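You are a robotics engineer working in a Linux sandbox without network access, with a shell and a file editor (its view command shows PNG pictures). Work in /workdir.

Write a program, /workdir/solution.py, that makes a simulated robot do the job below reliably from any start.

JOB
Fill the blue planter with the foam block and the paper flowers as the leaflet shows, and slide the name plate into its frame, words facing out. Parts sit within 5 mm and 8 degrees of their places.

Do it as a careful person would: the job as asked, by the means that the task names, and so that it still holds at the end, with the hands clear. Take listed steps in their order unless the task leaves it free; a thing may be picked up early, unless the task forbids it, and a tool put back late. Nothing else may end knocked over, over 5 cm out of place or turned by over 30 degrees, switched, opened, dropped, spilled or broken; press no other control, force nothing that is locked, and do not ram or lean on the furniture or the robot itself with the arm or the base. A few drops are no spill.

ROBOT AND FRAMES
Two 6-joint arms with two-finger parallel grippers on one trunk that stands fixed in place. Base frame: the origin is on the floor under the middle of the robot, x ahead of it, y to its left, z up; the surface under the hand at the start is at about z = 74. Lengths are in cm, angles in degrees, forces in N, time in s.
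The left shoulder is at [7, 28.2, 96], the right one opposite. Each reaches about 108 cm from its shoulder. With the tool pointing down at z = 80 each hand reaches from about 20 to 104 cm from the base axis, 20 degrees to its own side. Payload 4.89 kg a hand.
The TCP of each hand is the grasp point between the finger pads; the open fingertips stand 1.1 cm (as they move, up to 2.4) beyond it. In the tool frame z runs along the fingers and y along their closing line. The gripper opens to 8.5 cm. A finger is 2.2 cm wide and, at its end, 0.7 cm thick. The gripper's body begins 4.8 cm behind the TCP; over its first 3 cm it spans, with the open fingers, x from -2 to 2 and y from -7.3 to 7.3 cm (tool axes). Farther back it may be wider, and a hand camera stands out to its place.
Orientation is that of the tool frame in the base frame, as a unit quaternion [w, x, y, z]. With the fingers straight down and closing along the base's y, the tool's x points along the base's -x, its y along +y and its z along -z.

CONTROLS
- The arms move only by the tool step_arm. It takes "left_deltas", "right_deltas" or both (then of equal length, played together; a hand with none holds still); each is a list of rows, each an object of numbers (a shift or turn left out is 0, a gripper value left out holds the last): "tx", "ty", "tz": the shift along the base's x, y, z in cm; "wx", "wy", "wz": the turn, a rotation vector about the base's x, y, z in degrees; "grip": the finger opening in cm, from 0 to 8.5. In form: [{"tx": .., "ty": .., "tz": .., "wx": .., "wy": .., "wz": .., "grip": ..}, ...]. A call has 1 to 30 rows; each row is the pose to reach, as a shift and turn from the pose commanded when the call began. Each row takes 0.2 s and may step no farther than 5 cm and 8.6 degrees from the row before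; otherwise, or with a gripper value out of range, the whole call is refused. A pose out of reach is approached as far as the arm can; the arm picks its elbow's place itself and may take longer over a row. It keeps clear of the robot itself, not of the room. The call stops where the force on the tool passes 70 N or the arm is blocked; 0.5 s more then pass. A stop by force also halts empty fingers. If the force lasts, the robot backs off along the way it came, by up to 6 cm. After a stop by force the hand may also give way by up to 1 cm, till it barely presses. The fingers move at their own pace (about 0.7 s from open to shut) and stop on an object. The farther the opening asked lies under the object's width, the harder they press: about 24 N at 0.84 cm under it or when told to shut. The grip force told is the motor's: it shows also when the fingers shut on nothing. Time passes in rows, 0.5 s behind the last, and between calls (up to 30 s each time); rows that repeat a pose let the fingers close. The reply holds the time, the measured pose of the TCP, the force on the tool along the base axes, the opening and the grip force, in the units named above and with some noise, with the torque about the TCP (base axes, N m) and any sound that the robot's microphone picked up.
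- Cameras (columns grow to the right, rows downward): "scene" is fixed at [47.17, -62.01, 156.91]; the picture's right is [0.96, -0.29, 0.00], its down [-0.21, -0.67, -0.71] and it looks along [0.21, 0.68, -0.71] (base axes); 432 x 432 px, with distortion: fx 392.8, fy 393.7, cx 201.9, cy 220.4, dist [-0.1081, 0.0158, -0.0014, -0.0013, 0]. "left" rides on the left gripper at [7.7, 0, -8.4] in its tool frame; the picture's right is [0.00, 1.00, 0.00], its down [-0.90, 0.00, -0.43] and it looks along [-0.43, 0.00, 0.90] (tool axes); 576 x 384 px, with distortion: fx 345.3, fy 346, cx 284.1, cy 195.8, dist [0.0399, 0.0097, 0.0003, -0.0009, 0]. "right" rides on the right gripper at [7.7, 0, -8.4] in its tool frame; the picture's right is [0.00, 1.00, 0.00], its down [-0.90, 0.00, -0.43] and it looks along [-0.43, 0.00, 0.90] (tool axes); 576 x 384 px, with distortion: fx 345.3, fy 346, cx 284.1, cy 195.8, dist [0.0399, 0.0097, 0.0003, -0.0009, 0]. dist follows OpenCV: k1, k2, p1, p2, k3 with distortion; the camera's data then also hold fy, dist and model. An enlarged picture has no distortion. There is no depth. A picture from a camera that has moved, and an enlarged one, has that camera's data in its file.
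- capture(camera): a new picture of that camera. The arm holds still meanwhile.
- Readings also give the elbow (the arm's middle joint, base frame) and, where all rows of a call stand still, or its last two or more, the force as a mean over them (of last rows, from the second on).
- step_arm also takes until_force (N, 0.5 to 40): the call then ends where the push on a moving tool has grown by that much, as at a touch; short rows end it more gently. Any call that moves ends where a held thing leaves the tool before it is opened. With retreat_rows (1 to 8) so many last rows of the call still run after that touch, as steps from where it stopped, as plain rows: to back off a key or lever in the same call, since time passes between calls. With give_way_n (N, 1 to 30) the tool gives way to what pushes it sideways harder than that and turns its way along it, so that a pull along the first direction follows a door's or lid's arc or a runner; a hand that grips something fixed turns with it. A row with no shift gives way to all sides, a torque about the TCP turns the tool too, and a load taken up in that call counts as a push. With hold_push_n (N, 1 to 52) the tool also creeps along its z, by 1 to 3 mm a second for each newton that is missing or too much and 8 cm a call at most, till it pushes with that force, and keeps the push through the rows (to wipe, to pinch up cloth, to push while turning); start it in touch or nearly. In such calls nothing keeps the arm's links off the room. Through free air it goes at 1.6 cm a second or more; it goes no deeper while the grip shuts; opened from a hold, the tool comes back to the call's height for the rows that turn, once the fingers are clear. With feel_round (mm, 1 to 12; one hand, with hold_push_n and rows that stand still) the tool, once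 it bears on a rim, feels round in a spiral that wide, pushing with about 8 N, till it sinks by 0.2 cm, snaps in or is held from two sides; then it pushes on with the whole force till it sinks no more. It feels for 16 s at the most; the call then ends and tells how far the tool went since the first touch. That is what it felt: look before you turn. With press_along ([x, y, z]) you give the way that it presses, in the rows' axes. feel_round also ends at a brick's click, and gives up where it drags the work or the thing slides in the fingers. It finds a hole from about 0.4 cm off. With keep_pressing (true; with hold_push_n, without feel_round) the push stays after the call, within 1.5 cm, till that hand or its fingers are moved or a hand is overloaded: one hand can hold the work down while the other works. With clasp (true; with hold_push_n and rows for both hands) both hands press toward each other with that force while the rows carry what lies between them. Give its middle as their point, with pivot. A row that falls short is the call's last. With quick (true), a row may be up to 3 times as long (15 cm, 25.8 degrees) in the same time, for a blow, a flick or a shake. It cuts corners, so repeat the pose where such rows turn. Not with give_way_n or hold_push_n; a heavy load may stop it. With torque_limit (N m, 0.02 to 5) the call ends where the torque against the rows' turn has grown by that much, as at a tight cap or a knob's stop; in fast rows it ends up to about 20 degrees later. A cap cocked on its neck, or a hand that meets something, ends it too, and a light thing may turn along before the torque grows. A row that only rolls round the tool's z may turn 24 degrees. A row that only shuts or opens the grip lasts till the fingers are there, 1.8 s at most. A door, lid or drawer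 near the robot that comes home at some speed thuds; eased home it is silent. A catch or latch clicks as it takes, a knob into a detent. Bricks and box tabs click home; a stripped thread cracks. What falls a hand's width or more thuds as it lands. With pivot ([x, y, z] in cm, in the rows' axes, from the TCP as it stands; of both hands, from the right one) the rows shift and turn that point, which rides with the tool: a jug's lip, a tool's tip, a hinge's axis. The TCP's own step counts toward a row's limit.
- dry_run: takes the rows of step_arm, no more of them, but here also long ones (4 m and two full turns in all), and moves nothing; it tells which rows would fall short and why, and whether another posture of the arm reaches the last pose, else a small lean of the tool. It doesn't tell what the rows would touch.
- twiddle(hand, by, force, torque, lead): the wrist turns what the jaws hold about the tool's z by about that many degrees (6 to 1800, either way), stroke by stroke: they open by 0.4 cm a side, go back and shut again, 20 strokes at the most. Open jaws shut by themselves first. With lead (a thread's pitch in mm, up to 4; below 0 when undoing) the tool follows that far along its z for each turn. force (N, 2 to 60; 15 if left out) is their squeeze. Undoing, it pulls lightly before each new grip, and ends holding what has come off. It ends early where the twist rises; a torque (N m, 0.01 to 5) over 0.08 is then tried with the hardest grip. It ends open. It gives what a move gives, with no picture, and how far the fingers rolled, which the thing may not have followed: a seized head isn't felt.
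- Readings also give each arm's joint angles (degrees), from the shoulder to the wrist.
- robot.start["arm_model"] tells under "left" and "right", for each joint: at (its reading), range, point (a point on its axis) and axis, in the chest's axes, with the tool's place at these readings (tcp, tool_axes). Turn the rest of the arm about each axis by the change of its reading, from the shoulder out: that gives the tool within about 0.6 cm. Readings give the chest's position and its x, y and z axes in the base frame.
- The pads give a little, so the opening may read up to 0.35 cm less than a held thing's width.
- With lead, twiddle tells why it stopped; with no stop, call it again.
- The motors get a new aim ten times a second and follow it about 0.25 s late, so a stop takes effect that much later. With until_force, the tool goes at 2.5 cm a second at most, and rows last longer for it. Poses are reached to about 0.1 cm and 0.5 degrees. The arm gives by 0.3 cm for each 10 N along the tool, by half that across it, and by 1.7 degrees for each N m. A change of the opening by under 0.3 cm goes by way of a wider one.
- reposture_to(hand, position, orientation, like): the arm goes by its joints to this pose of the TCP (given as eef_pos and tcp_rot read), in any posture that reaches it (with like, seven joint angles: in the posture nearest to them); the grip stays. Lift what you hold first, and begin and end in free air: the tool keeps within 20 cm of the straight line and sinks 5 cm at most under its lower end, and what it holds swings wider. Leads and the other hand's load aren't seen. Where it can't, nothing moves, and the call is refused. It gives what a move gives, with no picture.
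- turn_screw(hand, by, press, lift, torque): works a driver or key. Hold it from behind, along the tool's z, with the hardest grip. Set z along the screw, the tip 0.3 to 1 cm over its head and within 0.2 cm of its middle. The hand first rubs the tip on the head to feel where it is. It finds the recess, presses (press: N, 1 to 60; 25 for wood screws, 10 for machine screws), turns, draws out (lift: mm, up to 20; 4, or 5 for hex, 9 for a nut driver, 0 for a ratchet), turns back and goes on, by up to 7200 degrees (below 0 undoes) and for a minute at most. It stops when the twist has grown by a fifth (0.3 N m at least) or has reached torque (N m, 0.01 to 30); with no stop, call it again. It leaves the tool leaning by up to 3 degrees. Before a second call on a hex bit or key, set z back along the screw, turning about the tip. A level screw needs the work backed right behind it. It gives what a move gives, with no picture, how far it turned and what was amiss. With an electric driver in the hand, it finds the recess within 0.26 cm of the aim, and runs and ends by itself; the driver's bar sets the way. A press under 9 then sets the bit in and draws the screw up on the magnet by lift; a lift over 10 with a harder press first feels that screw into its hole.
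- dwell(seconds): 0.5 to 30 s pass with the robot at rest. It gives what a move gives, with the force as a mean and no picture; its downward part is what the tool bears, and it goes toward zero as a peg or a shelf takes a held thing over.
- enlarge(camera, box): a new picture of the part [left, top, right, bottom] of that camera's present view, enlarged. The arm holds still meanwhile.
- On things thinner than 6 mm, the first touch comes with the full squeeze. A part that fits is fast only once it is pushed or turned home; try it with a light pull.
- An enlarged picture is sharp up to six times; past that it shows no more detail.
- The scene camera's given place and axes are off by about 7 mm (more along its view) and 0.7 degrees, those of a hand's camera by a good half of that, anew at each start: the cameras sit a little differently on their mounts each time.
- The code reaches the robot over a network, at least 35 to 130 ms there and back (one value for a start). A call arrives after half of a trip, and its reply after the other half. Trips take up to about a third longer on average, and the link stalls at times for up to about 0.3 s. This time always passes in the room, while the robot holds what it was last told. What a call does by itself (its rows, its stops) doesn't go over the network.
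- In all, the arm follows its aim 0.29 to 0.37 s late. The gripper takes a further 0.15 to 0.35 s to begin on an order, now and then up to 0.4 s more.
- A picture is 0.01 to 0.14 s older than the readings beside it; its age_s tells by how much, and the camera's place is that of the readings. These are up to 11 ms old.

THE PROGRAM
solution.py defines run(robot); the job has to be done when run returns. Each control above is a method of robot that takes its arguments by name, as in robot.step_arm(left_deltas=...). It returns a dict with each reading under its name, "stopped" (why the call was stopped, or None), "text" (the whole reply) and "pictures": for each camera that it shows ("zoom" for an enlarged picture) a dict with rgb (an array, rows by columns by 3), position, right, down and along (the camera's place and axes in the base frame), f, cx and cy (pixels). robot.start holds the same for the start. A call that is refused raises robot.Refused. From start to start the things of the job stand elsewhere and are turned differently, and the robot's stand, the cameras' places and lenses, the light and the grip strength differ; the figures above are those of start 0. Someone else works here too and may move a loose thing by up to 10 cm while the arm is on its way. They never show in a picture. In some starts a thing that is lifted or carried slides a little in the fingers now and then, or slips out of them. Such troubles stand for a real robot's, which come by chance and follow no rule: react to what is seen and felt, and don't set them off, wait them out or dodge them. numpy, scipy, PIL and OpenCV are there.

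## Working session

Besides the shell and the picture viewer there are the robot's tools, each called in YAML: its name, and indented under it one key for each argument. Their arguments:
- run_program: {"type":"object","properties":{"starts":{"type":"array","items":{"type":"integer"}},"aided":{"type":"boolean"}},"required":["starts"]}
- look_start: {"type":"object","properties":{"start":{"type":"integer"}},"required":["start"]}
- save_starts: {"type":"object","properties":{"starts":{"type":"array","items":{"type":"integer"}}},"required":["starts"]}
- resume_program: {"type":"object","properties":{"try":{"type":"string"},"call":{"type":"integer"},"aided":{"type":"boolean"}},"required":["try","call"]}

Start 0 reads:
time: 0.0
left_eef_pos: [61.18, 32.55, 116.01]
left_tcp_rot: [0.0, 0.0, 1.0, 0.0]
left_wrist_force: [0.2, 0.0, 0.2]
left_ft_torque: [-0.02, -0.02, 0.0]
left_finger_gap: 8.51
left_grip_force: 0.1
left_joint angles: [-4.1, 7.0, 0.0, 80.0, 87.0, 90.0, -4.1]
left_elbow: [11.24, 41.44, 138.26]
right_eef_pos: [52.3, -20.17, 108.68]
right_tcp_rot: [0.0, 0.0, 1.0, 0.0]
right_wrist_force: [0.1, 0.6, -0.6]
right_ft_torque: [-0.01, -0.01, 0.02]
right_finger_gap: 8.52
right_grip_force: 0.0
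right_joint angles: [10.1, 0.8, 0.0, 97.4, 98.3, 90.0, 10.1]
right_elbow: [6.6, -41.34, 138.64]
chest position: [0.0, -0.0, 95.99]
chest axes: [[1.0, 0.0, 0.0], [0.0, 1.0, 0.0], [0.0, 0.0, 1.0]]
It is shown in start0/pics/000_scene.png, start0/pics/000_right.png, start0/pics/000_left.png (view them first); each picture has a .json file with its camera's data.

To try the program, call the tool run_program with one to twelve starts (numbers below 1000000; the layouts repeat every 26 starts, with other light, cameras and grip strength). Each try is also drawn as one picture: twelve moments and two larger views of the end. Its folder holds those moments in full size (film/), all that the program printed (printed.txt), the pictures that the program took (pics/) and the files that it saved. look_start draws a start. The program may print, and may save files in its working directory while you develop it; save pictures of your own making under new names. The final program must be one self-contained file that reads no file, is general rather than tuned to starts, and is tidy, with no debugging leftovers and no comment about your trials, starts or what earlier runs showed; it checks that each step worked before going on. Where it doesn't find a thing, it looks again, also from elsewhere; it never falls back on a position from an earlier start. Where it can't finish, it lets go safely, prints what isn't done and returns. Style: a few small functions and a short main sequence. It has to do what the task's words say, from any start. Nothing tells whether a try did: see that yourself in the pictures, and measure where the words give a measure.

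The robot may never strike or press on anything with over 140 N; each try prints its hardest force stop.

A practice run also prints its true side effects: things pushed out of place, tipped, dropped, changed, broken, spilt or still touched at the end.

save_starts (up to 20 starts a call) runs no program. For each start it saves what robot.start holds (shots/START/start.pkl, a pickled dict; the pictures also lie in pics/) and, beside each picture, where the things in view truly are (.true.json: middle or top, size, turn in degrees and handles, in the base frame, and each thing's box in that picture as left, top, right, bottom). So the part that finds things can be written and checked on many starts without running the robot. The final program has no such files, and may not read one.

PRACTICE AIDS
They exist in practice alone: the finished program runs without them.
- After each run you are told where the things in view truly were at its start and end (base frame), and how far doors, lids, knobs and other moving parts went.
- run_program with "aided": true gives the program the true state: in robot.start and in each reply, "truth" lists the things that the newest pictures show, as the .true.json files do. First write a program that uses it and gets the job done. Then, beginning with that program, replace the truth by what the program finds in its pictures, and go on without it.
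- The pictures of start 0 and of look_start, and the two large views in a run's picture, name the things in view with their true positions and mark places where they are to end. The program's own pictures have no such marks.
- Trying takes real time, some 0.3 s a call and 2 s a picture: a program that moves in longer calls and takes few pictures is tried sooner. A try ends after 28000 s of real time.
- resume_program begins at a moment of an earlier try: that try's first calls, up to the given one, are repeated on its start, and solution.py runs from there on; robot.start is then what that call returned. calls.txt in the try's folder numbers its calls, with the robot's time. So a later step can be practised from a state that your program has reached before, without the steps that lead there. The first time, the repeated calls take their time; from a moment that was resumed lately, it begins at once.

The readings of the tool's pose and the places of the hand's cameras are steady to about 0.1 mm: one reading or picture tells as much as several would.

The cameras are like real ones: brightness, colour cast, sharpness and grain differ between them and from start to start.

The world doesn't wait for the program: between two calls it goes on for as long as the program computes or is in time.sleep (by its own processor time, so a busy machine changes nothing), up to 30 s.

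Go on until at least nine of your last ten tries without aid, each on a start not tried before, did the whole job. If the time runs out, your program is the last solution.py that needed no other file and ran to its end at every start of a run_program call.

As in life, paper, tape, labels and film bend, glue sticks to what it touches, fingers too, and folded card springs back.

```bash
cd /workdir; ls -laR . | head -50; cat start0/pics/*.json; nproc; free -g; python3 -c "import cv2,scipy,numpy;print(cv2.__version__,scipy.__version__,numpy.__version__)"
```

```text
.:
total 16
drwxr-xr-x  4 agent agent 4096 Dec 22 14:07 .
drwxr-xr-x 22 root  root  4096 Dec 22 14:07 ..
drwxr-xr-x  2 agent agent 4096 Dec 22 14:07 pics
drwxr-xr-x  3 agent agent 4096 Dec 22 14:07 start0

./pics:
total 8
drwxr-xr-x 2 agent agent 4096 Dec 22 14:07 .
drwxr-xr-x 4 agent agent 4096 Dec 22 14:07 ..

./start0:
total 12
drwxr-xr-x 3 agent agent 4096 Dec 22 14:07 .
drwxr-xr-x 4 agent agent 4096 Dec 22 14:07 ..
drwxr-xr-x 2 agent agent 4096 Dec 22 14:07 pics

./start0/pics:
total 884
drwxr-xr-x 2 agent agent   4096 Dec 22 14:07 .
drwxr-xr-x 3 agent agent   4096 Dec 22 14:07 ..
-rw-r--r-- 1 agent agent    273 Jan  1  1970 000_left.json
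-rw-r--r-- 1 agent agent 302960 Jan  1  1970 000_left.png
-rw-r--r-- 1 agent agent    272 Jan  1  1970 000_right.json
-rw-r--r-- 1 agent agent 292794 Jan  1  1970 000_right.png
-rw-r--r-- 1 agent agent    277 Jan  1  1970 000_scene.json
-rw-r--r-- 1 agent agent 286596 Jan  1  1970 000_scene.png
{"position": [53.47, 32.61, 124.43], "right": [-0.0001, 1.0, -0.0002], "down": [0.9023, 0.0002, 0.4311], "along": [0.4311, -0.0002, -0.9023], "f": 345.3, "cx": 284.1, "cy": 195.8, "fy": 346.0, "dist": [0.0399, 0.0097, 0.0003, -0.0009, 0], "model": "radial", "age_s": 0.023}{"position": [44.59, -20.12, 117.18], "right": [0.0004, 1.0, 0.0007], "down": [0.9024, -0.0006, 0.4311], "along": [0.4311, 0.0006, -0.9024], "f": 345.3, "cx": 284.1, "cy": 195.8, "fy": 346.0, "dist": [0.0399, 0.0097, 0.0003, -0.0009, 0], "model": "radial", "age_s": 0.029}{"position": [47.17, -62.01, 156.91], "right": [0.9563, -0.2924, 0.0], "down": [-0.2063, -0.6748, -0.7086], "along": [0.2072, 0.6777, -0.7056], "f": 392.8, "cx": 201.9, "cy": 220.4, "fy": 393.7, "dist": [-0.1081, 0.0158, -0.0014, -0.0013, 0], "model": "radial", "age_s": 0.082}2
               total        used        free      shared  buff/cache   available
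Mem:               3           0           3           0           0           3
Swap:              0           0           0
4.12.0 1.16.1 2.3.5
```

View /workdir/start0/pics/000_scene.png

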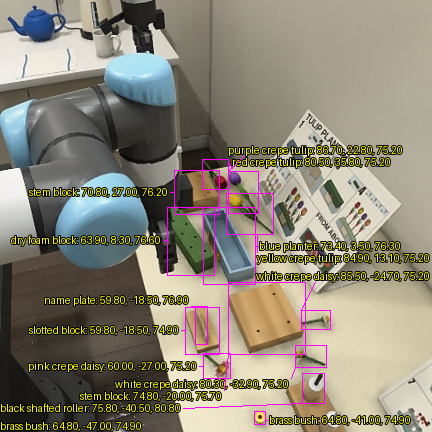

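View /workdir/start0/pics/000_right.png

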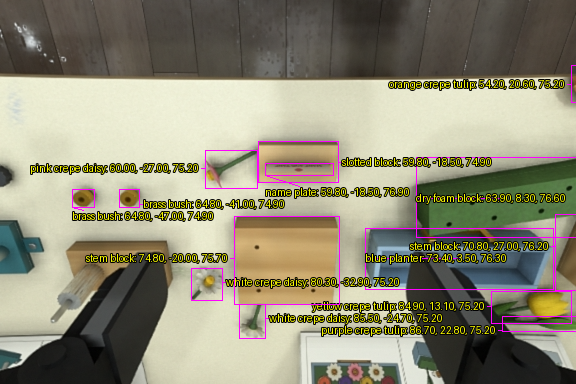

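View /workdir/start0/pics/000_left.png

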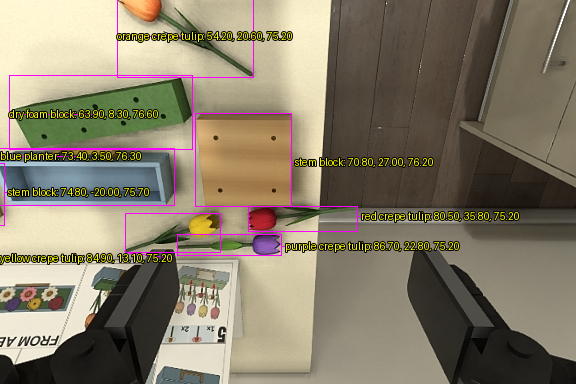

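save_starts:
  starts: [0,1,2,3,4,5,6,7,8,9,10,11,12,13,14,15,16,17,18,19]

```text
shots/0: start.pkl, pics/000_scene.true.json, pics/000_right.true.json, pics/000_left.true.json
shots/1: start.pkl, pics/000_scene.true.json, pics/000_right.true.json, pics/000_left.true.json
shots/2: start.pkl, pics/000_scene.true.json, pics/000_right.true.json, pics/000_left.true.json
shots/3: start.pkl, pics/000_scene.true.json, pics/000_right.true.json, pics/000_left.true.json
shots/4: start.pkl, pics/000_scene.true.json, pics/000_right.true.json, pics/000_left.true.json
shots/5: start.pkl, pics/000_scene.true.json, pics/000_right.true.json, pics/000_left.true.json
shots/6: start.pkl, pics/000_scene.true.json, pics/000_right.true.json, pics/000_left.true.json
shots/7: start.pkl, pics/000_scene.true.json, pics/000_right.true.json, pics/000_left.true.json
shots/8: start.pkl, pics/000_scene.true.json, pics/000_right.true.json, pics/000_left.true.json
shots/9: start.pkl, pics/000_scene.true.json, pics/000_right.true.json, pics/000_left.true.json
shots/10: start.pkl, pics/000_scene.true.json, pics/000_right.true.json, pics/000_left.true.json
shots/11: start.pkl, pics/000_scene.true.json, pics/000_right.true.json, pics/000_left.true.json
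shots/12: start.pkl, pics/000_scene.true.json, pics/000_right.true.json, pics/000_left.true.json
shots/13: start.pkl, pics/000_scene.true.json, pics/000_right.true.json, pics/000_left.true.json
shots/14: start.pkl, pics/000_scene.true.json, pics/000_right.true.json, pics/000_left.true.json
shots/15: start.pkl, pics/000_scene.true.json, pics/000_right.true.json, pics/000_left.true.json
shots/16: start.pkl, pics/000_scene.true.json, pics/000_right.true.json, pics/000_left.true.json
shots/17: start.pkl, pics/000_scene.true.json, pics/000_right.true.json, pics/000_left.true.json
shots/18: start.pkl, pics/000_scene.true.json, pics/000_right.true.json, pics/000_left.true.json
shots/19: start.pkl, pics/000_scene.true.json, pics/000_right.true.json, pics/000_left.true.json
```

save_starts:
  starts: [20,21,22,23,24,25]

```text
shots/20: start.pkl, pics/000_scene.true.json, pics/000_right.true.json, pics/000_left.true.json
shots/21: start.pkl, pics/000_scene.true.json, pics/000_right.true.json, pics/000_left.true.json
shots/22: start.pkl, pics/000_scene.true.json, pics/000_right.true.json, pics/000_left.true.json
shots/23: start.pkl, pics/000_scene.true.json, pics/000_right.true.json, pics/000_left.true.json
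shots/24: start.pkl, pics/000_scene.true.json, pics/000_right.true.json, pics/000_left.true.json
shots/25: start.pkl, pics/000_scene.true.json, pics/000_right.true.json, pics/000_left.true.json
```

```bash
cd /workdir; ls -R shots/0; cat shots/0/pics/000_scene.true.json; echo; python3 -c "
import pickle
d=pickle.load(open('shots/0/start.pkl','rb'))
def show(d,ind=0):
    for k,v in d.items():
        if isinstance(v,dict):
            print(' '*ind,k); show(v,ind+2)
        elif hasattr(v,'shape'): print(' '*ind,k,v.shape,v.dtype)
        else: print(' '*ind,k,repr(v))
show(d)
"
```

```text
shots/0:
pics
start.pkl

shots/0/pics:
000_left.json
000_left.png
000_left.true.json
000_right.json
000_right.png
000_right.true.json
000_scene.json
000_scene.png
000_scene.true.json
{"time_s": 0.0, "things": [{"name": "blue planter", "centre": [73.4, 3.5, 76.3], "size": [22.6, 7.5, 4.6], "yaw": -90.0, "tilt": 0, "foot_top_z": [74.0, 78.6], "box": [203, 207, 255, 284]}, {"name": "dry foam block", "centre": [63.9, 8.3, 76.6], "size": [21.0, 5.2, 5.2], "yaw": -80.0, "tilt": 0, "foot_top_z": [74.0, 79.2], "box": [167, 207, 214, 275]}, {"name": "red crepe tulip", "centre": [80.5, 35.8, 75.2], "size": [3.7, 3.7, 18.0], "yaw": 11.0, "tilt": 84, "foot_top_z": [71.6, 78.7], "box": [202, 159, 228, 189]}, {"name": "yellow crepe tulip", "centre": [84.9, 13.1, 75.2], "size": [3.7, 3.7, 18.0], "yaw": -157.0, "tilt": 84, "foot_top_z": [72.4, 78.0], "box": [226, 193, 273, 234]}, {"name": "purple crepe tulip", "centre": [86.7, 22.8, 75.2], "size": [3.7, 3.7, 18.0], "yaw": -166.0, "tilt": 84, "foot_top_z": [71.7, 78.7], "box": [228, 171, 258, 213]}, {"name": "orange crepe tulip", "centre": [54.2, 20.6, 75.2], "size": [3.7, 3.7, 18.0], "yaw": -33.0, "tilt": 84, "foot_top_z": [72.4, 78.0]}, {"name": "white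 crepe daisy", "centre": [80.3, -32.9, 75.2], "size": [4.3, 4.1, 7.1], "yaw": -125.0, "tilt": 73, "foot_top_z": [72.2, 78.2], "box": [295, 345, 326, 367]}, {"name": "pink crepe daisy", "centre": [60.0, -27.0, 75.2], "size": [4.3, 4.1, 7.1], "yaw": 25.0, "tilt": 73, "foot_top_z": [72.2, 78.2], "box": [203, 353, 230, 378]}, {"name": "white crepe daisy", "centre": [85.5, -24.7, 75.2], "size": [4.3, 4.1, 7.1], "yaw": 73.0, "tilt": 73, "foot_top_z": [72.2, 78.2], "box": [301, 310, 330, 329]}, {"name": "name plate", "centre": [59.8, -18.5, 76.9], "size": [8.0, 0.3, 4.4], "yaw": -90.0, "tilt": 0, "foot_top_z": [74.7, 79.1], "box": [195, 306, 207, 344]}, {"name": "slotted block", "centre": [59.8, -18.5, 74.9], "size": [10.0, 5.0, 1.8], "yaw": -90.0, "tilt": 0, "foot_top_z": [74.0, 75.8], "box": [185, 307, 219, 354]}, {"name": "stem block", "centre": [74.8, -20.0, 75.7], "size": [14.0, 13.0, 3.4], "yaw": -90.0, "tilt": 0, "foot_top_z": [74.0, 77.4], "box": [228, 282, 305, 354]}, {"name": "stem block", "centre": [70.8, 27.0, 76.2], "size": [13.0, 13.0, 4.4], "yaw": -90.0, "tilt": 0, "foot_top_z": [74.0, 78.4], "box": [174, 170, 219, 214]}, {"name": "brass bush", "centre": [64.8, -41.0, 74.9], "size": [2.2, 2.1, 1.8], "yaw": -90.0, "tilt": 0, "foot_top_z": [74.0, 75.8], "box": [254, 411, 265, 424]}, {"name": "black shafted roller", "centre": [75.8, -40.5, 80.8], "size": [2.9, 2.9, 12.1], "yaw": -90.0, "tilt": 0, "foot_top_z": [74.8, 86.9], "box": [302, 373, 324, 403]}, {"name": "brass bush", "centre": [64.8, -47.0, 74.9], "size": [2.2, 2.1, 1.8], "yaw": -90.0, "tilt": 0, "foot_top_z": [74.0, 75.8], "box": [265, 441, 278, 455]}]}
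 stopped None
 text 'time: 0.0\nleft_eef_pos: [61.18, 32.55, 116.01]\nleft_tcp_rot: [0.0, 0.0, 1.0, 0.0]\nleft_wrist_force: [0.2, 0.0, 0.2]\nleft_ft_torque: [-0.02, -0.02, 0.0]\nleft_finger_gap: 8.51\nleft_grip_force: 0.1\nleft_joint angles: [-4.1, 7.0, 0.0, 80.0, 87.0, 90.0, -4.1]\nleft_elbow: [11.24, 41.44, 138.26]\nright_eef_pos: [52.3, -20.17, 108.68]\nright_tcp_rot: [0.0, 0.0, 1.0, 0.0]\nright_wrist_force: [0.1, 0.6, -0.6]\nright_ft_torque: [-0.01, -0.01, 0.02]\nright_finger_gap: 8.52\nright_grip_force: 0.0\nright_joint angles: [10.1, 0.8, 0.0, 97.4, 98.3, 90.0, 10.1]\nright_elbow: [6.6, -41.34, 138.64]\nchest position: [0.0, -0.0, 95.99]\nchest axes: [[1.0, 0.0, 0.0], [0.0, 1.0, 0.0], [0.0, 0.0, 1.0]]'
 time 0.0
 left_eef_pos [61.18, 32.55, 116.01]
 left_tcp_rot [0.0, 0.0, 1.0, 0.0]
 left_wrist_force [0.2, 0.0, 0.2]
 left_ft_torque [-0.02, -0.02, 0.0]
 left_finger_gap 8.51
 left_grip_force 0.1
 left_joint angles [-4.1, 7.0, 0.0, 80.0, 87.0, 90.0, -4.1]
 left_elbow [11.24, 41.44, 138.26]
 right_eef_pos [52.3, -20.17, 108.68]
 right_tcp_rot [0.0, 0.0, 1.0, 0.0]
 right_wrist_force [0.1, 0.6, -0.6]
 right_ft_torque [-0.01, -0.01, 0.02]
 right_finger_gap 8.52
 right_grip_force 0.0
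 right_joint angles [10.1, 0.8, 0.0, 97.4, 98.3, 90.0, 10.1]
 right_elbow [6.6, -41.34, 138.64]
 chest position [0.0, -0.0, 95.99]
 chest axes [[1.0, 0.0, 0.0], [0.0, 1.0, 0.0], [0.0, 0.0, 1.0]]
 pictures
   scene
     position (3,) float64
     right (3,) float64
     down (3,) float64
     along (3,) float64
     f 392.8
     cx 201.9
     cy 220.4
     fy 393.7
     dist (5,) float64
     model 'radial'
     age_s 0.082
     rgb (432, 432, 3) uint8
   right
     position (3,) float64
     right (3,) float64
     down (3,) float64
     along (3,) float64
     f 345.3
     cx 284.1
     cy 195.8
     fy 346.0
     dist (5,) float64
     model 'radial'
     age_s 0.029
     rgb (384, 576, 3) uint8
   left
     position (3,) float64
     right (3,) float64
     down (3,) float64
     along (3,) float64
     f 345.3
     cx 284.1
     cy 195.8
     fy 346.0
     dist (5,) float64
     model 'radial'
     age_s 0.023
     rgb (384, 576, 3) uint8
 arm_model
   left
     at [-4.13, 7.02, 0.0, 80.02, 87.05, 89.98, -4.12]
     range [[-170.0, 170.0], [-95.0, 112.0], [0.0, 0.0], [2.0, 164.0], [-66.0, 273.0], [-170.0, 170.0], [-175.0, 175.0]]
     point [[6.0, 42.0, 0.0], [6.99, 28.24, 0.0], [6.99, 28.24, 0.0], [11.23, 41.68, 42.18], [50.28, 44.49, 44.21], [51.19, 31.83, 44.21], [61.17, 32.54, 34.21]]
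     axis [[0.0, 0.0, -1.0], [-0.072, 0.9974, 0.0], [0.0, 0.0, 0.0], [-0.072, 0.9974, 0.0], [0.072, -0.9974, 0.0], [0.9974, 0.072, 0.0002], [-0.0002, 0.0003, 1.0]]
     slides [False, False, False, False, False, False, False]
     tcp [61.17, 32.54, 20.01]
     tool_axes [[-1.0, -0.0002, -0.0002], [-0.0002, 1.0, -0.0003], [0.0002, -0.0003, -1.0]]
   right
     at [10.05, 0.78, 0.0, 97.44, 98.26, 89.97, 10.06]
     range [[-170.0, 170.0], [-95.0, 112.0], [0.0, 0.0], [2.0, 164.0], [-66.0, 273.0], [-170.0, 170.0], [-175.0, 175.0]]
     point [[6.0, -42.0, 0.0], [3.59, -28.41, 0.0], [3.59, -28.41, 0.0], [6.45, -41.21, 42.5], [44.65, -34.44, 36.89], [42.44, -21.93, 36.89], [52.29, -20.18, 26.89]]
     axis [[0.0, 0.0, 1.0], [-0.1746, 0.9846, 0.0], [0.0, 0.0, 0.0], [-0.1746, 0.9846, 0.0], [0.1746, -0.9846, 0.0], [-0.9846, -0.1746, -0.0006], [0.0005, 0.0007, -1.0]]
     slides [False, False, False, False, False, False, False]
     tcp [52.29, -20.17, 12.69]
     tool_axes [[-1.0, 0.0002, -0.0005], [0.0002, 1.0, 0.0007], [0.0005, 0.0007, -1.0]]
```

```bash
cd /workdir; mkdir -p tmp; python3 -c "
import cv2,numpy as np
for g in range(0,26,9):
    ims=[cv2.imread(f'shots/{i}/pics/000_scene.png') for i in range(g,min(26,g+9))]
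    for i,im in enumerate(ims): cv2.putText(im,str(g+i),(5,25),0,1,(0,0,255),2)
    while len(ims)<9: ims.append(ims[0]*0)
    print([im.shape for im in ims])
    cv2.imwrite(f'tmp/scenes{g}.png',np.vstack([np.hstack(ims[r*3:r*3+3]) for r in range(3)]))
"
```

```text
[(432, 432, 3), (432, 432, 3), (432, 432, 3), (432, 432, 3), (432, 432, 3), (432, 432, 3), (432, 432, 3), (432, 432, 3), (432, 432, 3)]
[(432, 432, 3), (432, 432, 3), (432, 432, 3), (432, 432, 3), (432, 432, 3), (432, 432, 3), (432, 432, 3), (432, 432, 3), (432, 432, 3)]
[(432, 432, 3), (432, 432, 3), (432, 432, 3), (432, 432, 3), (432, 432, 3), (432, 432, 3), (432, 432, 3), (432, 432, 3), (432, 432, 3)]
```

View /workdir/tmp/scenes0.png

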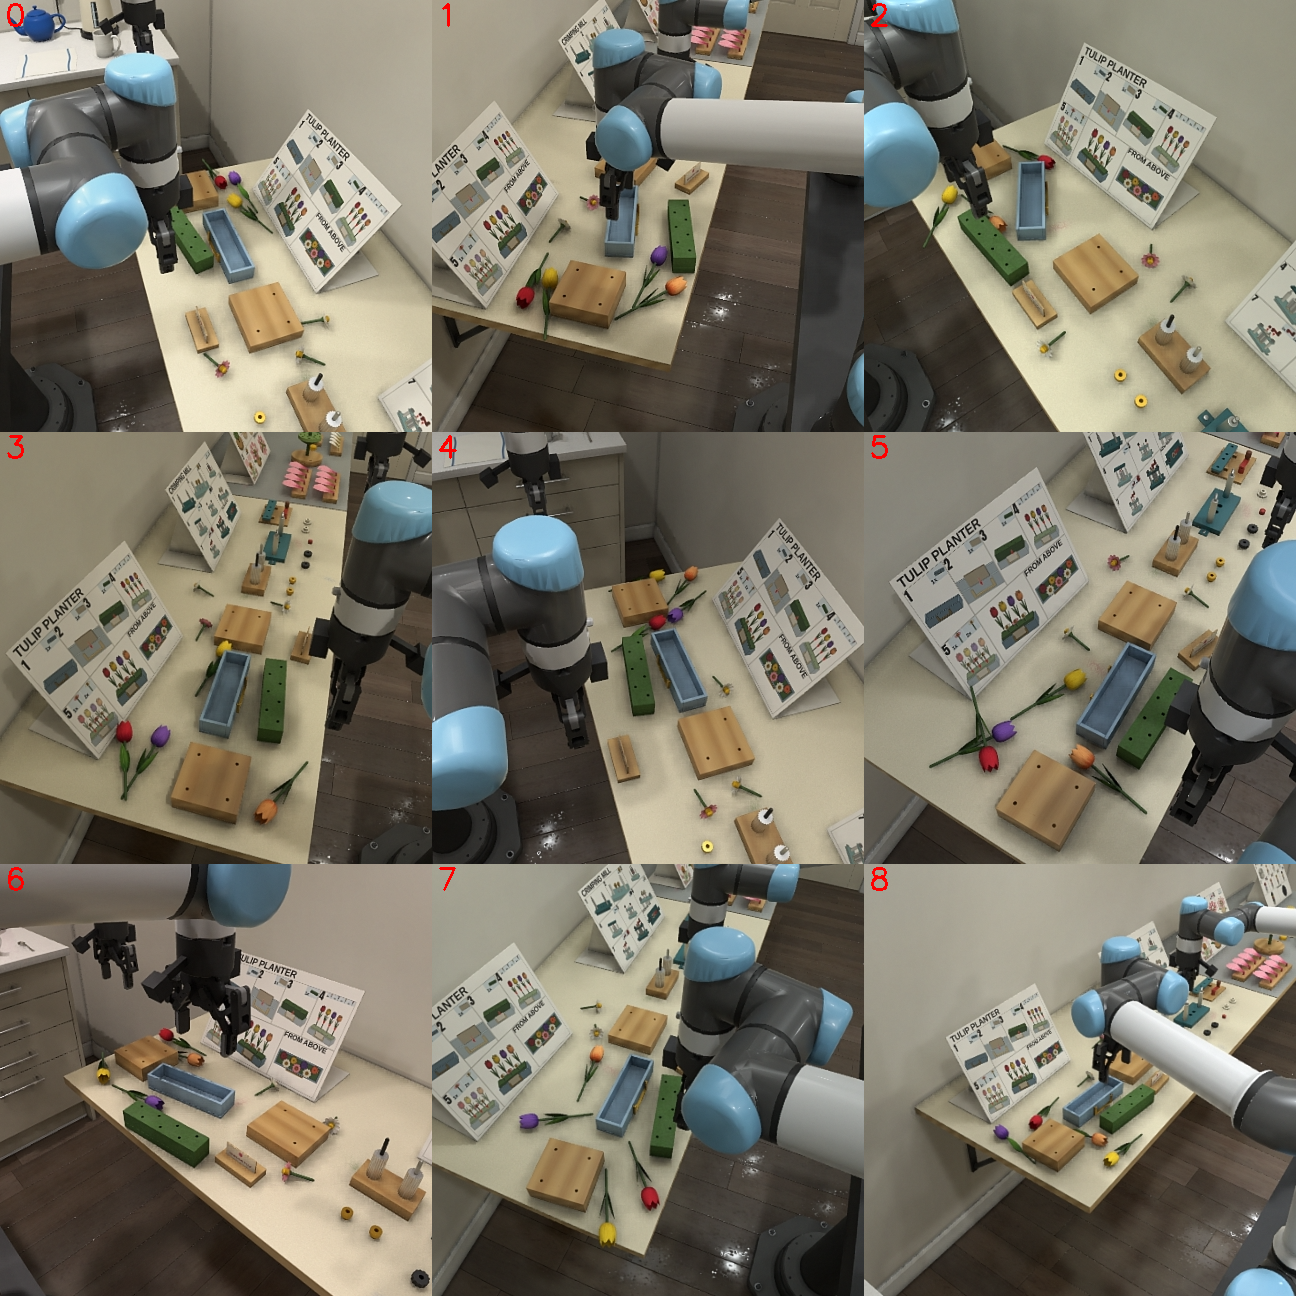

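View /workdir/tmp/scenes9.png

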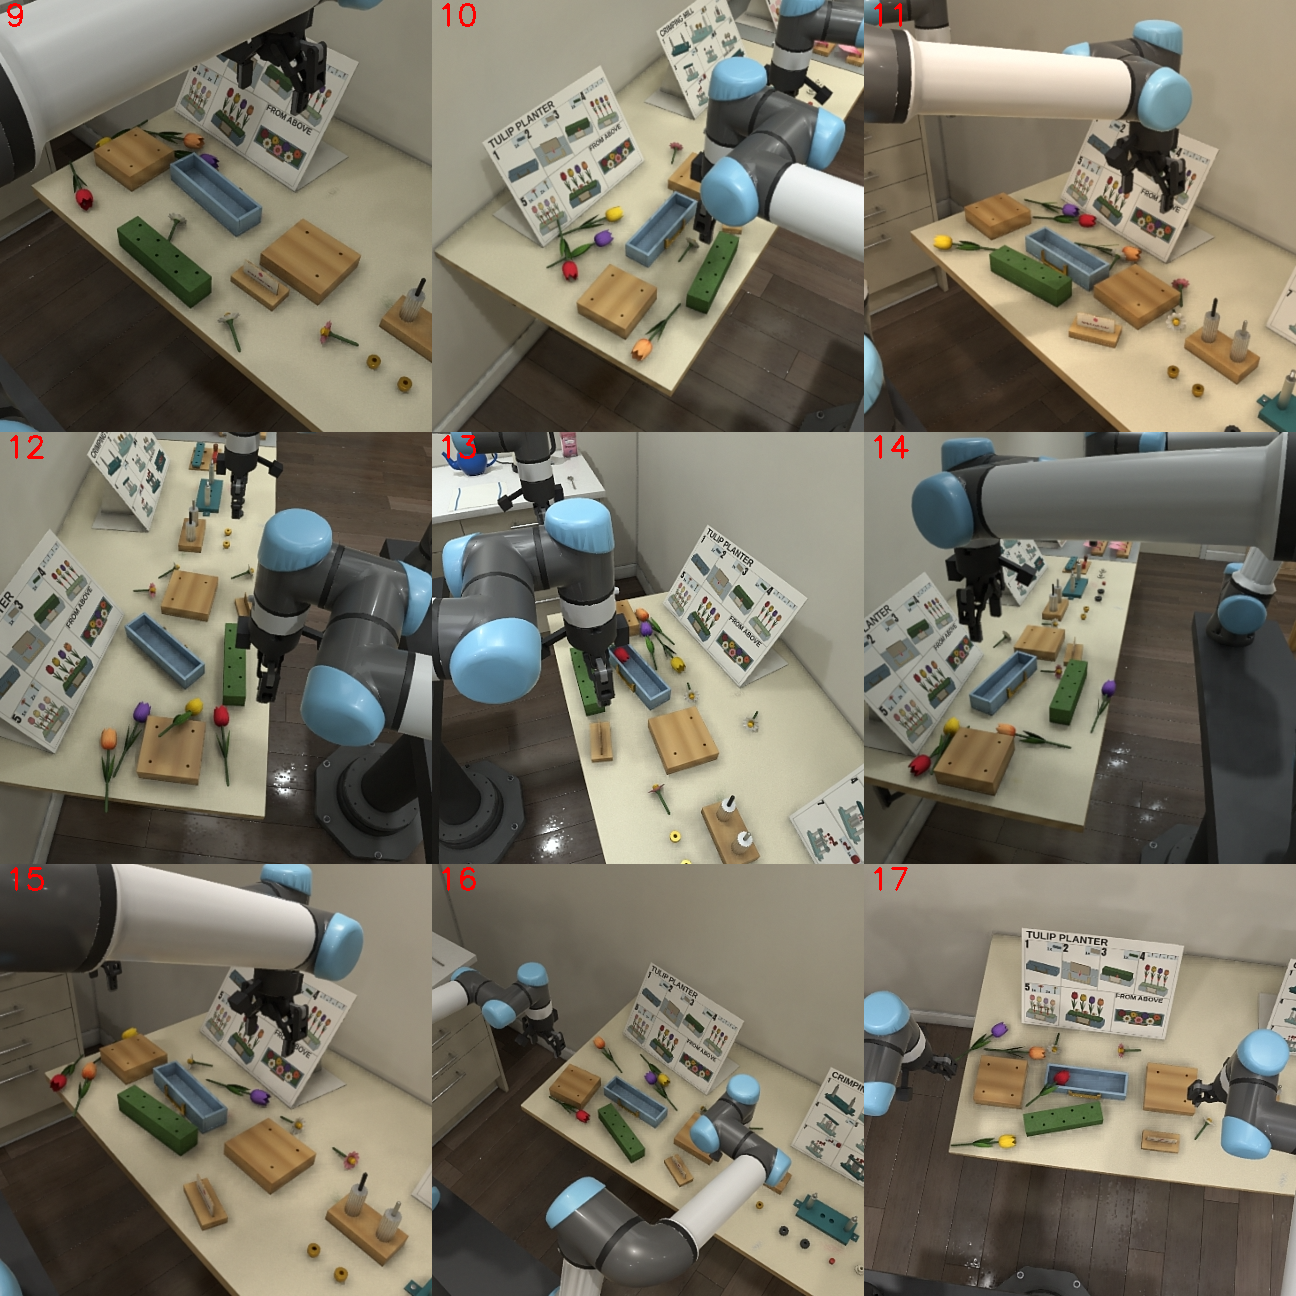

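View /workdir/tmp/scenes18.png

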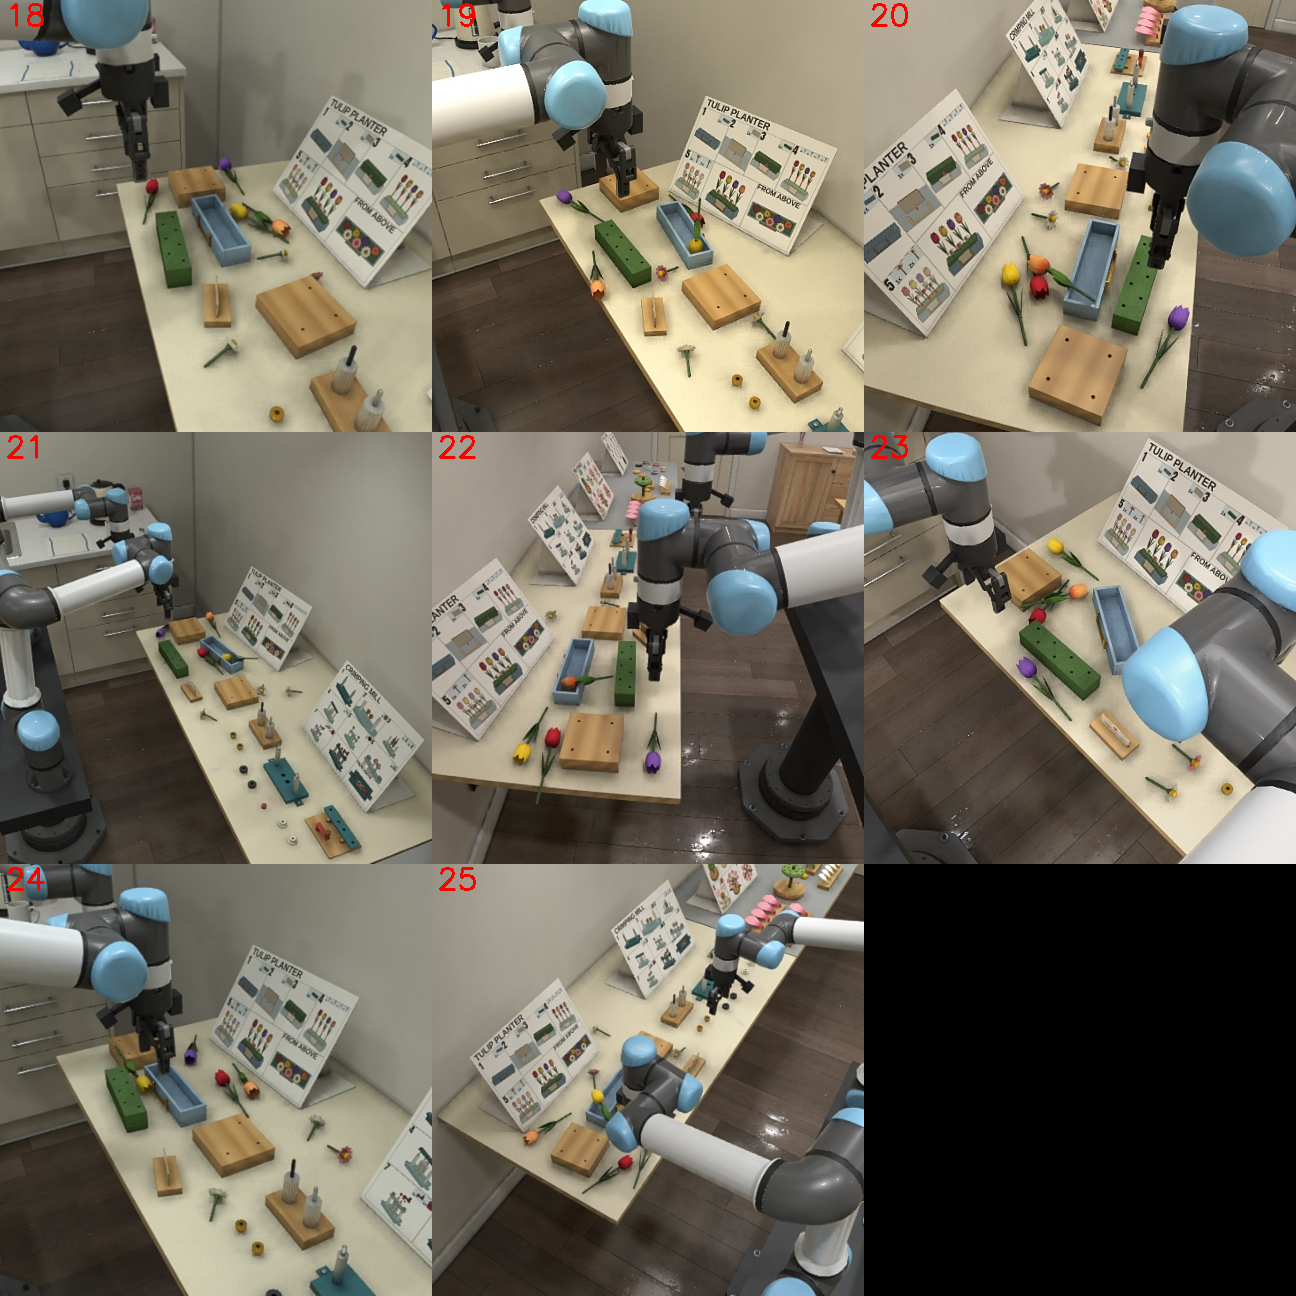

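```bash
cd /workdir; cat > tmp/tab.py <<'E'
import json,glob,pickle
for i in range(26):
    th={}
    for c in ['scene','left','right']:
        for t in json.load(open(f'shots/{i}/pics/000_{c}.true.json'))['things']:
            th[(t['name'],tuple(t['centre']))]=t
    d=pickle.load(open(f'shots/{i}/start.pkl','rb'))
    s=f"{i}: "
    for k,t in sorted(th.items()):
        n=t['name']
        if any(w in n for w in['planter','foam','plate','tulip','daisy','stem']):
            nm=n.replace(' crepe ','').replace('tulip','T').replace('daisy','D').replace('blue planter','PL').replace('dry foam block','FO').replace('name plate','NP').replace('stem block','SB').replace('orange','o').replace('purple','v').replace('yellow','y').replace('white','w').replace('red','r').replace('pink','p')
            c=t['centre']
            s+=f"{nm}({c[0]:.0f},{c[1]:.0f},{c[2]:.1f}|{t['yaw']:.0f}"+(f",{t['tilt']}" if t['tilt'] else '')+") "
    print(s)
E
python3 tmp/tab.py; python3 - <<'E'
import json,pickle
names=set()
for i in range(26):
    for c in ['scene','left','right']:
        for t in json.load(open(f'/workdir/shots/{i}/pics/000_{c}.true.json'))['things']:
            names.add((t['name'],tuple(t['size']),tuple(sorted(t.keys()))))
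for n in sorted(names): print(n[:2])
for i in range(0,26,3):
    d=pickle.load(open(f'/workdir/shots/{i}/start.pkl','rb'))
    print(i,d['left_eef_pos'],d['left_tcp_rot'],d['right_eef_pos'],d['right_tcp_rot'],d['chest position'],d['pictures']['left']['f'],d['pictures']['right']['f'],d['pictures']['left']['rgb'].shape, d['pictures']['left']['position']-d['left_eef_pos'])
E
```

```text
0: PL(73,4,76.3|-90) FO(64,8,76.6|-80) NP(60,-18,76.9|-90) oT(54,21,75.2|-33,84) pD(60,-27,75.2|25,73) vT(87,23,75.2|-166,84) rT(80,36,75.2|11,84) SB(71,27,76.2|-90) SB(75,-20,75.7|-90) wD(80,-33,75.2|-125,73) wD(86,-25,75.2|73,73) yT(85,13,75.2|-157,84) 
1: PL(61,-9,76.3|-77) FO(46,-7,76.6|107) NP(48,-32,76.9|-111) oT(48,14,75.2|-41,84) pD(72,-15,75.2|-123,73) vT(50,8,75.2|-7,84) rT(74,15,75.2|-172,84) SB(61,17,76.2|-90) SB(67,-32,75.7|-102) wD(75,-39,75.2|-175,73) wD(75,-1,75.2|-19,73) yT(69,22,75.2|-157,84) 
2: PL(70,-9,76.3|57) FO(55,-16,76.6|95) NP(55,-34,76.9|-90) oT(58,-4,75.2|9,84) pD(84,-38,75.2|-47,73) vT(60,20,75.2|104,84) rT(78,7,75.2|19,84) SB(66,12,76.2|-90) SB(70,-35,75.7|-90) wD(53,-43,75.2|-78,73) wD(82,-49,75.2|98,73) yT(48,0,75.0|128,83) 
3: PL(73,-6,76.3|-90) FO(63,-7,76.6|96) NP(58,-28,76.9|-95) oT(56,14,75.2|155,84) pD(86,-26,75.2|-11,73) vT(86,16,75.2|-12,84) rT(90,17,75.4|-145,87) SB(71,17,76.2|-90) wD(67,-44,75.2|-121,73) wD(90,-44,75.2|76,73) yT(79,-13,75.2|-15,84) 
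4: PL(78,2,76.3|-89) FO(68,2,76.6|-98) NP(59,-18,76.9|-91) oT(90,30,75.2|131,84) pD(72,-32,75.2|7,73) vT(90,23,75.2|-57,84) rT(72,16,75.4|-56,87) SB(76,27,76.2|-90) wD(82,-32,75.2|-127,73) wD(88,-5,75.2|8,73) yT(78,36,75.2|94,84) 
5: PL(74,-9,76.3|91) FO(65,-8,76.6|-93) NP(63,-29,76.9|-109) oT(66,8,75.2|79,84) pD(92,-44,75.2|167,73) vT(93,16,75.2|-33,84) rT(93,12,76.6|47,98) SB(80,-30,75.7|-90) wD(70,-43,75.2|85,73) wD(88,-17,75.2|84,73) yT(86,-2,75.2|-26,84) 
6: PL(70,-8,76.3|102) FO(54,-16,76.6|-82) NP(60,-34,76.9|-90) oT(79,8,75.2|-165,84) pD(66,-44,75.2|-143,73) vT(58,1,75.2|8,84) rT(85,12,75.2|-172,84) SB(71,12,76.2|-90) SB(75,-35,75.7|-90) wD(85,-21,75.2|71,73) wD(86,-40,75.2|-76,73) yT(60,19,75.0|-29,83) 
7: PL(73,-1,76.3|-88) FO(62,1,76.6|-77) NP(63,-20,76.9|-111) oT(86,-4,75.2|7,84) pD(62,-32,75.2|-60,73) vT(87,11,75.2|125,84) rT(62,17,75.2|-141,84) SB(77,24,76.2|-84) SB(80,-25,75.7|-90) wD(92,-21,75.2|-149,73) wD(97,-29,75.2|-75,73) yT(66,27,75.2|-156,84) 
8: PL(78,-12,76.3|-94) FO(67,-14,76.6|-97) NP(67,-33,76.9|-88) oT(73,3,75.2|-92,84) pD(97,-42,75.2|-6,73) vT(85,18,75.2|-88,84) rT(88,1,75.2|-169,84) SB(80,-35,75.7|-90) wD(66,-44,75.2|70,73) wD(87,-20,75.2|-10,73) yT(59,0,75.2|177,84) 
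9: PL(70,-9,76.3|83) FO(49,-16,76.6|-92) NP(59,-32,76.9|-89) oT(78,14,75.2|-159,84) pD(60,-49,75.2|-150,73) vT(75,6,75.2|-164,84) rT(52,16,75.2|-21,84) SB(66,12,76.2|-90) SB(70,-35,75.7|-90) wD(48,-35,75.2|152,73) wD(57,-10,75.2|115,73) yT(71,22,75.2|-79,84) 
10: PL(73,2,76.3|-92) FO(56,8,76.6|97) NP(61,-12,76.9|-66) oT(59,28,75.2|178,84) pD(87,-26,75.2|18,73) vT(88,19,75.2|-40,84) rT(90,21,76.6|56,97) SB(71,27,76.2|-90) SB(75,-20,75.7|-90) wD(59,-24,75.2|109,73) wD(65,5,75.2|-5,73) yT(91,10,75.2|-32,84) 
11: PL(67,-15,76.3|-87) FO(56,-16,76.6|-79) NP(56,-38,76.9|-59) oT(78,-18,75.2|-147,84) pD(79,-42,75.2|135,73) vT(81,8,75.4|31,87) rT(79,0,75.2|33,84) SB(66,12,76.2|-90) SB(71,-36,75.7|-91) wD(72,-46,75.2|-46,73) wD(76,-23,75.2|108,73) yT(53,5,75.2|-135,84) 
12: PL(77,-9,76.3|-39) FO(59,-7,76.6|-86) NP(57,-24,76.9|-73) oT(84,23,75.0|8,83) pD(86,-29,75.2|-96,73) vT(81,15,75.2|-13,84) rT(60,14,75.2|9,84) SB(73,-28,75.7|-96) wD(59,-39,75.2|-70,73) wD(81,-37,75.2|-57,73) yT(70,11,80.3|4,125) 
13: PL(70,-7,76.3|-74) FO(57,-5,76.6|90) NP(56,-24,76.9|-101) oT(82,11,75.2|-172,84) pD(65,-43,75.2|-170,73) vT(78,3,75.2|-179,84) rT(65,5,80.5|-144,119) SB(70,17,76.2|-90) SB(75,-30,75.7|-90) wD(83,-16,75.2|-15,73) wD(95,-30,75.2|-51,73) yT(82,-0,75.2|7,84) 
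14: PL(68,-8,76.3|-104) FO(50,-8,76.6|-92) NP(53,-26,76.9|-84) oT(55,10,75.2|90,84) pD(58,-16,75.2|-104,73) vT(41,-5,75.2|-8,84) rT(75,17,75.2|168,84) SB(65,-30,75.7|-90) SB(65,20,76.2|-90) wD(65,-43,75.2|-112,73) wD(78,-29,75.2|-28,73) yT(74,18,76.6|-174,97) 
15: PL(62,-4,76.3|-95) FO(52,-8,76.6|97) NP(46,-31,76.9|-107) oT(44,14,75.1|136,83) pD(77,-40,75.2|-15,73) vT(74,-9,75.2|16,84) rT(45,24,75.1|-47,84) SB(61,17,76.2|-90) SB(65,-30,75.7|-90) wD(74,5,75.2|-123,73) wD(76,-26,75.2|-6,73) yT(60,26,75.2|106,84) 
16: PL(78,6,76.3|-92) FO(65,2,76.6|69) NP(66,-20,76.9|-116) oT(90,27,75.2|159,84) pD(64,-34,75.2|-170,73) vT(88,2,75.2|161,84) rT(63,24,75.2|-1,84) SB(71,27,76.2|-83) wD(90,-16,75.2|-177,73) wD(94,-32,75.2|-136,73) yT(95,10,75.2|-24,84) 
17: PL(73,-6,76.3|-90) FO(62,-2,76.6|-73) NP(60,-28,76.9|-90) oT(81,15,75.2|2,84) pD(85,-18,75.2|-165,73) vT(82,25,75.0|40,83) rT(69,4,80.5|64,119) SB(71,17,76.2|-90) SB(75,-30,75.7|-90) wD(65,-40,75.2|59,73) wD(85,3,75.2|-94,73) yT(53,19,75.2|-173,84) 
18: PL(75,11,76.3|-88) FO(63,7,76.6|-95) NP(68,-11,76.9|-106) oT(89,14,75.2|-170,84) pD(90,-13,75.2|-180,73) vT(88,36,75.2|-179,84) rT(62,29,75.2|161,84) SB(76,32,76.2|-90) SB(83,-19,75.7|-81) wD(65,-23,75.2|109,73) wD(84,-1,75.2|72,73) yT(86,11,75.2|-158,84) 
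19: PL(84,-12,76.3|82) FO(65,-12,76.6|-88) NP(63,-33,76.9|-114) oT(57,-14,75.2|-19,84) pD(74,-22,75.2|-74,73) vT(64,13,75.2|-157,84) rT(90,-2,75.2|178,84) wD(63,-47,75.2|156,73) wD(84,-47,75.2|-170,73) yT(83,-19,83.8|-124,180) 
20: PL(66,-6,76.3|-91) FO(56,-4,76.6|-97) NP(54,-32,76.9|-100) oT(71,1,78.8|-1,102) pD(81,-29,75.2|163,73) vT(50,8,75.2|-19,84) rT(79,-4,75.2|-151,84) SB(64,18,76.2|-99) SB(70,-30,75.7|-90) wD(67,-43,75.2|-138,73) wD(80,-18,75.2|-110,73) yT(79,6,75.2|28,84) 
21: PL(83,5,76.3|-76) FO(63,8,76.6|94) NP(64,-13,76.9|-85) oT(89,28,75.2|176,84) pD(65,-29,75.2|-135,73) vT(69,35,75.0|-47,83) rT(78,2,75.2|11,84) wD(91,-21,75.2|-33,73) wD(102,-27,75.2|-102,73) yT(88,-5,79.4|68,111) 
22: PL(85,9,76.3|90) FO(70,9,76.6|94) NP(65,-9,76.9|-51) oT(79,17,80.8|16,122) pD(64,-21,75.2|-113,73) vT(61,29,75.2|180,84) rT(85,39,75.0|0,82) SB(75,32,76.2|-89) SB(80,-15,75.7|-90) wD(80,-27,75.2|93,73) wD(99,-19,75.2|-178,73) yT(91,30,75.2|174,84) 
23: PL(81,1,76.3|-122) FO(65,3,76.6|-88) NP(62,-17,76.9|-92) oT(76,18,76.4|-107,96) pD(69,-30,75.2|-4,73) vT(58,0,75.2|177,84) rT(76,18,75.2|-73,84) SB(75,27,76.2|-89) wD(60,-31,75.2|9,73) wD(100,-24,75.2|-31,73) yT(89,25,75.2|-176,84) 
24: PL(66,-6,76.3|-90) FO(54,-4,76.6|-96) NP(53,-32,76.9|-107) oT(86,-7,75.2|157,84) pD(89,-42,75.2|0,73) vT(81,13,75.2|-32,84) rT(80,-13,75.2|171,84) SB(66,17,76.2|-90) SB(70,-30,75.7|-90) wD(58,-44,75.2|139,73) wD(89,-34,75.2|123,73) yT(60,7,77.8|53,105) 
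25: PL(79,-2,76.3|-88) FO(66,-4,76.6|-114) NP(63,-28,76.9|-89) oT(90,18,75.2|164,84) pD(89,-6,75.2|37,73) vT(58,14,75.2|14,84) rT(65,23,75.2|-21,84) SB(76,20,76.2|-84) SB(80,-25,75.7|-90) wD(70,-32,75.2|177,73) wD(99,-26,75.2|99,73) yT(76,7,79.6|-1,84) 
('black shafted roller', (2.9, 2.9, 12.1))
('black shafted roller', (2.9, 2.9, 12.1))
('blue planter', (22.6, 7.5, 4.6))
('brass bush', (2.2, 2.1, 1.8))
('brass bush', (2.2, 2.1, 1.8))
('dry foam block', (21.0, 5.2, 5.2))
('dry foam block', (21.0, 5.2, 5.2))
('leaflet', (42.0, 19.3, 26.5))
('name plate', (8.0, 0.3, 4.4))
('name plate', (8.0, 0.3, 4.4))
('orange crepe tulip', (3.7, 3.7, 18.0))
('orange crepe tulip', (3.7, 3.7, 18.0))
('pink crepe daisy', (4.3, 4.1, 7.1))
('pink crepe daisy', (4.3, 4.1, 7.1))
('purple crepe tulip', (3.7, 3.7, 18.0))
('purple crepe tulip', (3.7, 3.7, 18.0))
('red crepe tulip', (3.7, 3.7, 18.0))
('red crepe tulip', (3.7, 3.7, 18.0))
('roller block', (13.0, 7.0, 2.6))
('roller block', (13.0, 7.0, 2.6))
('silver shafted roller', (2.9, 2.9, 11.2))
('silver shafted roller', (2.9, 2.9, 11.2))
('slotted block', (10.0, 5.0, 1.8))
('slotted block', (10.0, 5.0, 1.8))
('stem block', (13.0, 13.0, 4.4))
('stem block', (13.0, 13.0, 4.4))
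('stem block', (14.0, 13.0, 3.4))
('stem block', (14.0, 13.0, 3.4))
('white crepe daisy', (4.3, 4.1, 7.1))
('white crepe daisy', (4.3, 4.1, 7.1))
('yellow crepe tulip', (3.7, 3.7, 18.0))
('yellow crepe tulip', (3.7, 3.7, 18.0))
0 [61.18, 32.55, 116.01] [0.0, 0.0, 1.0, 0.0] [52.3, -20.17, 108.68] [0.0, 0.0, 1.0, 0.0] [0.0, -0.0, 95.99] 345.3 345.3 (384, 576, 3) [-7.71  0.06  8.42]
3 [53.51, 16.71, 108.87] [0.0, 0.0, 1.0, 0.0] [50.72, -36.3, 114.5] [0.0, 0.0, 1.0, 0.0] [-0.0, 0.0, 96.01] 345.3 345.3 (384, 576, 3) [-7.67  0.05  8.38]
6 [62.98, 10.31, 102.42] [0.0, 0.0, 1.0, 0.0] [49.75, -32.37, 109.09] [0.0, 0.0, 1.0, 0.0] [0.01, 0.01, 96.0] 345.3 345.3 (384, 576, 3) [-7.74  0.02  8.44]
9 [59.81, 19.47, 110.68] [0.0, 0.0, 1.0, 0.0] [58.91, -29.9, 114.96] [0.0, 0.0, 1.0, 0.0] [-0.01, 0.0, 96.02] 345.3 345.3 (384, 576, 3) [-7.62  0.06  8.25]
12 [54.46, 13.22, 105.5] [0.0, 0.0, 1.0, 0.0] [62.16, -37.65, 100.53] [0.0, 0.0, 1.0, 0.0] [0.0, 0.03, 96.01] 345.3 345.3 (384, 576, 3) [-7.68 -0.08  8.42]
15 [53.82, 15.65, 101.14] [0.0, 0.0, 1.0, 0.0] [65.5, -25.38, 100.94] [0.0, 0.0, 1.0, 0.0] [0.01, -0.0, 95.98] 345.3 345.3 (384, 576, 3) [-7.68  0.06  8.4 ]
18 [62.52, 35.9, 99.42] [0.0, 0.0, 1.0, 0.0] [55.48, -8.02, 106.26] [0.0, 0.0, 1.0, 0.001] [0.0, 0.0, 96.02] 345.3 345.3 (384, 576, 3) [-7.71  0.11  8.42]
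21 [49.68, 25.97, 114.71] [0.0, 0.0, 1.0, 0.0] [54.02, -15.06, 116.13] [0.0, 0.0, 1.0, 0.0] [-0.0, -0.01, 96.0] 345.3 345.3 (384, 576, 3) [-7.65 -0.03  8.42]
24 [57.87, 14.07, 100.54] [0.0, 0.0, 1.0, 0.0] [52.94, -29.09, 102.14] [0.0, 0.0, 1.0, 0.0] [-0.0, 0.01, 96.0] 345.3 345.3 (384, 576, 3) [-7.37  0.08  7.81]
```

```bash
cd /workdir; cat > solution.py <<'E'
import numpy as np
from scipy.spatial.transform import Rotation as Rot
def run(robot):
    for b in [[155,55,245,145],[235,65,325,155],[155,100,245,190],[235,100,325,190],[190,190,280,280],[260,240,330,310]]:
        r=robot.enlarge(camera='scene',box=b)
        print(r['text'])
        z=r['pictures']['zoom']
        print({k:(v.shape if k=='rgb' else v) for k,v in z.items()})
    print(robot.start.get('truth'))
    print([a for a in dir(robot)])
E
```

```text
(no output)
```

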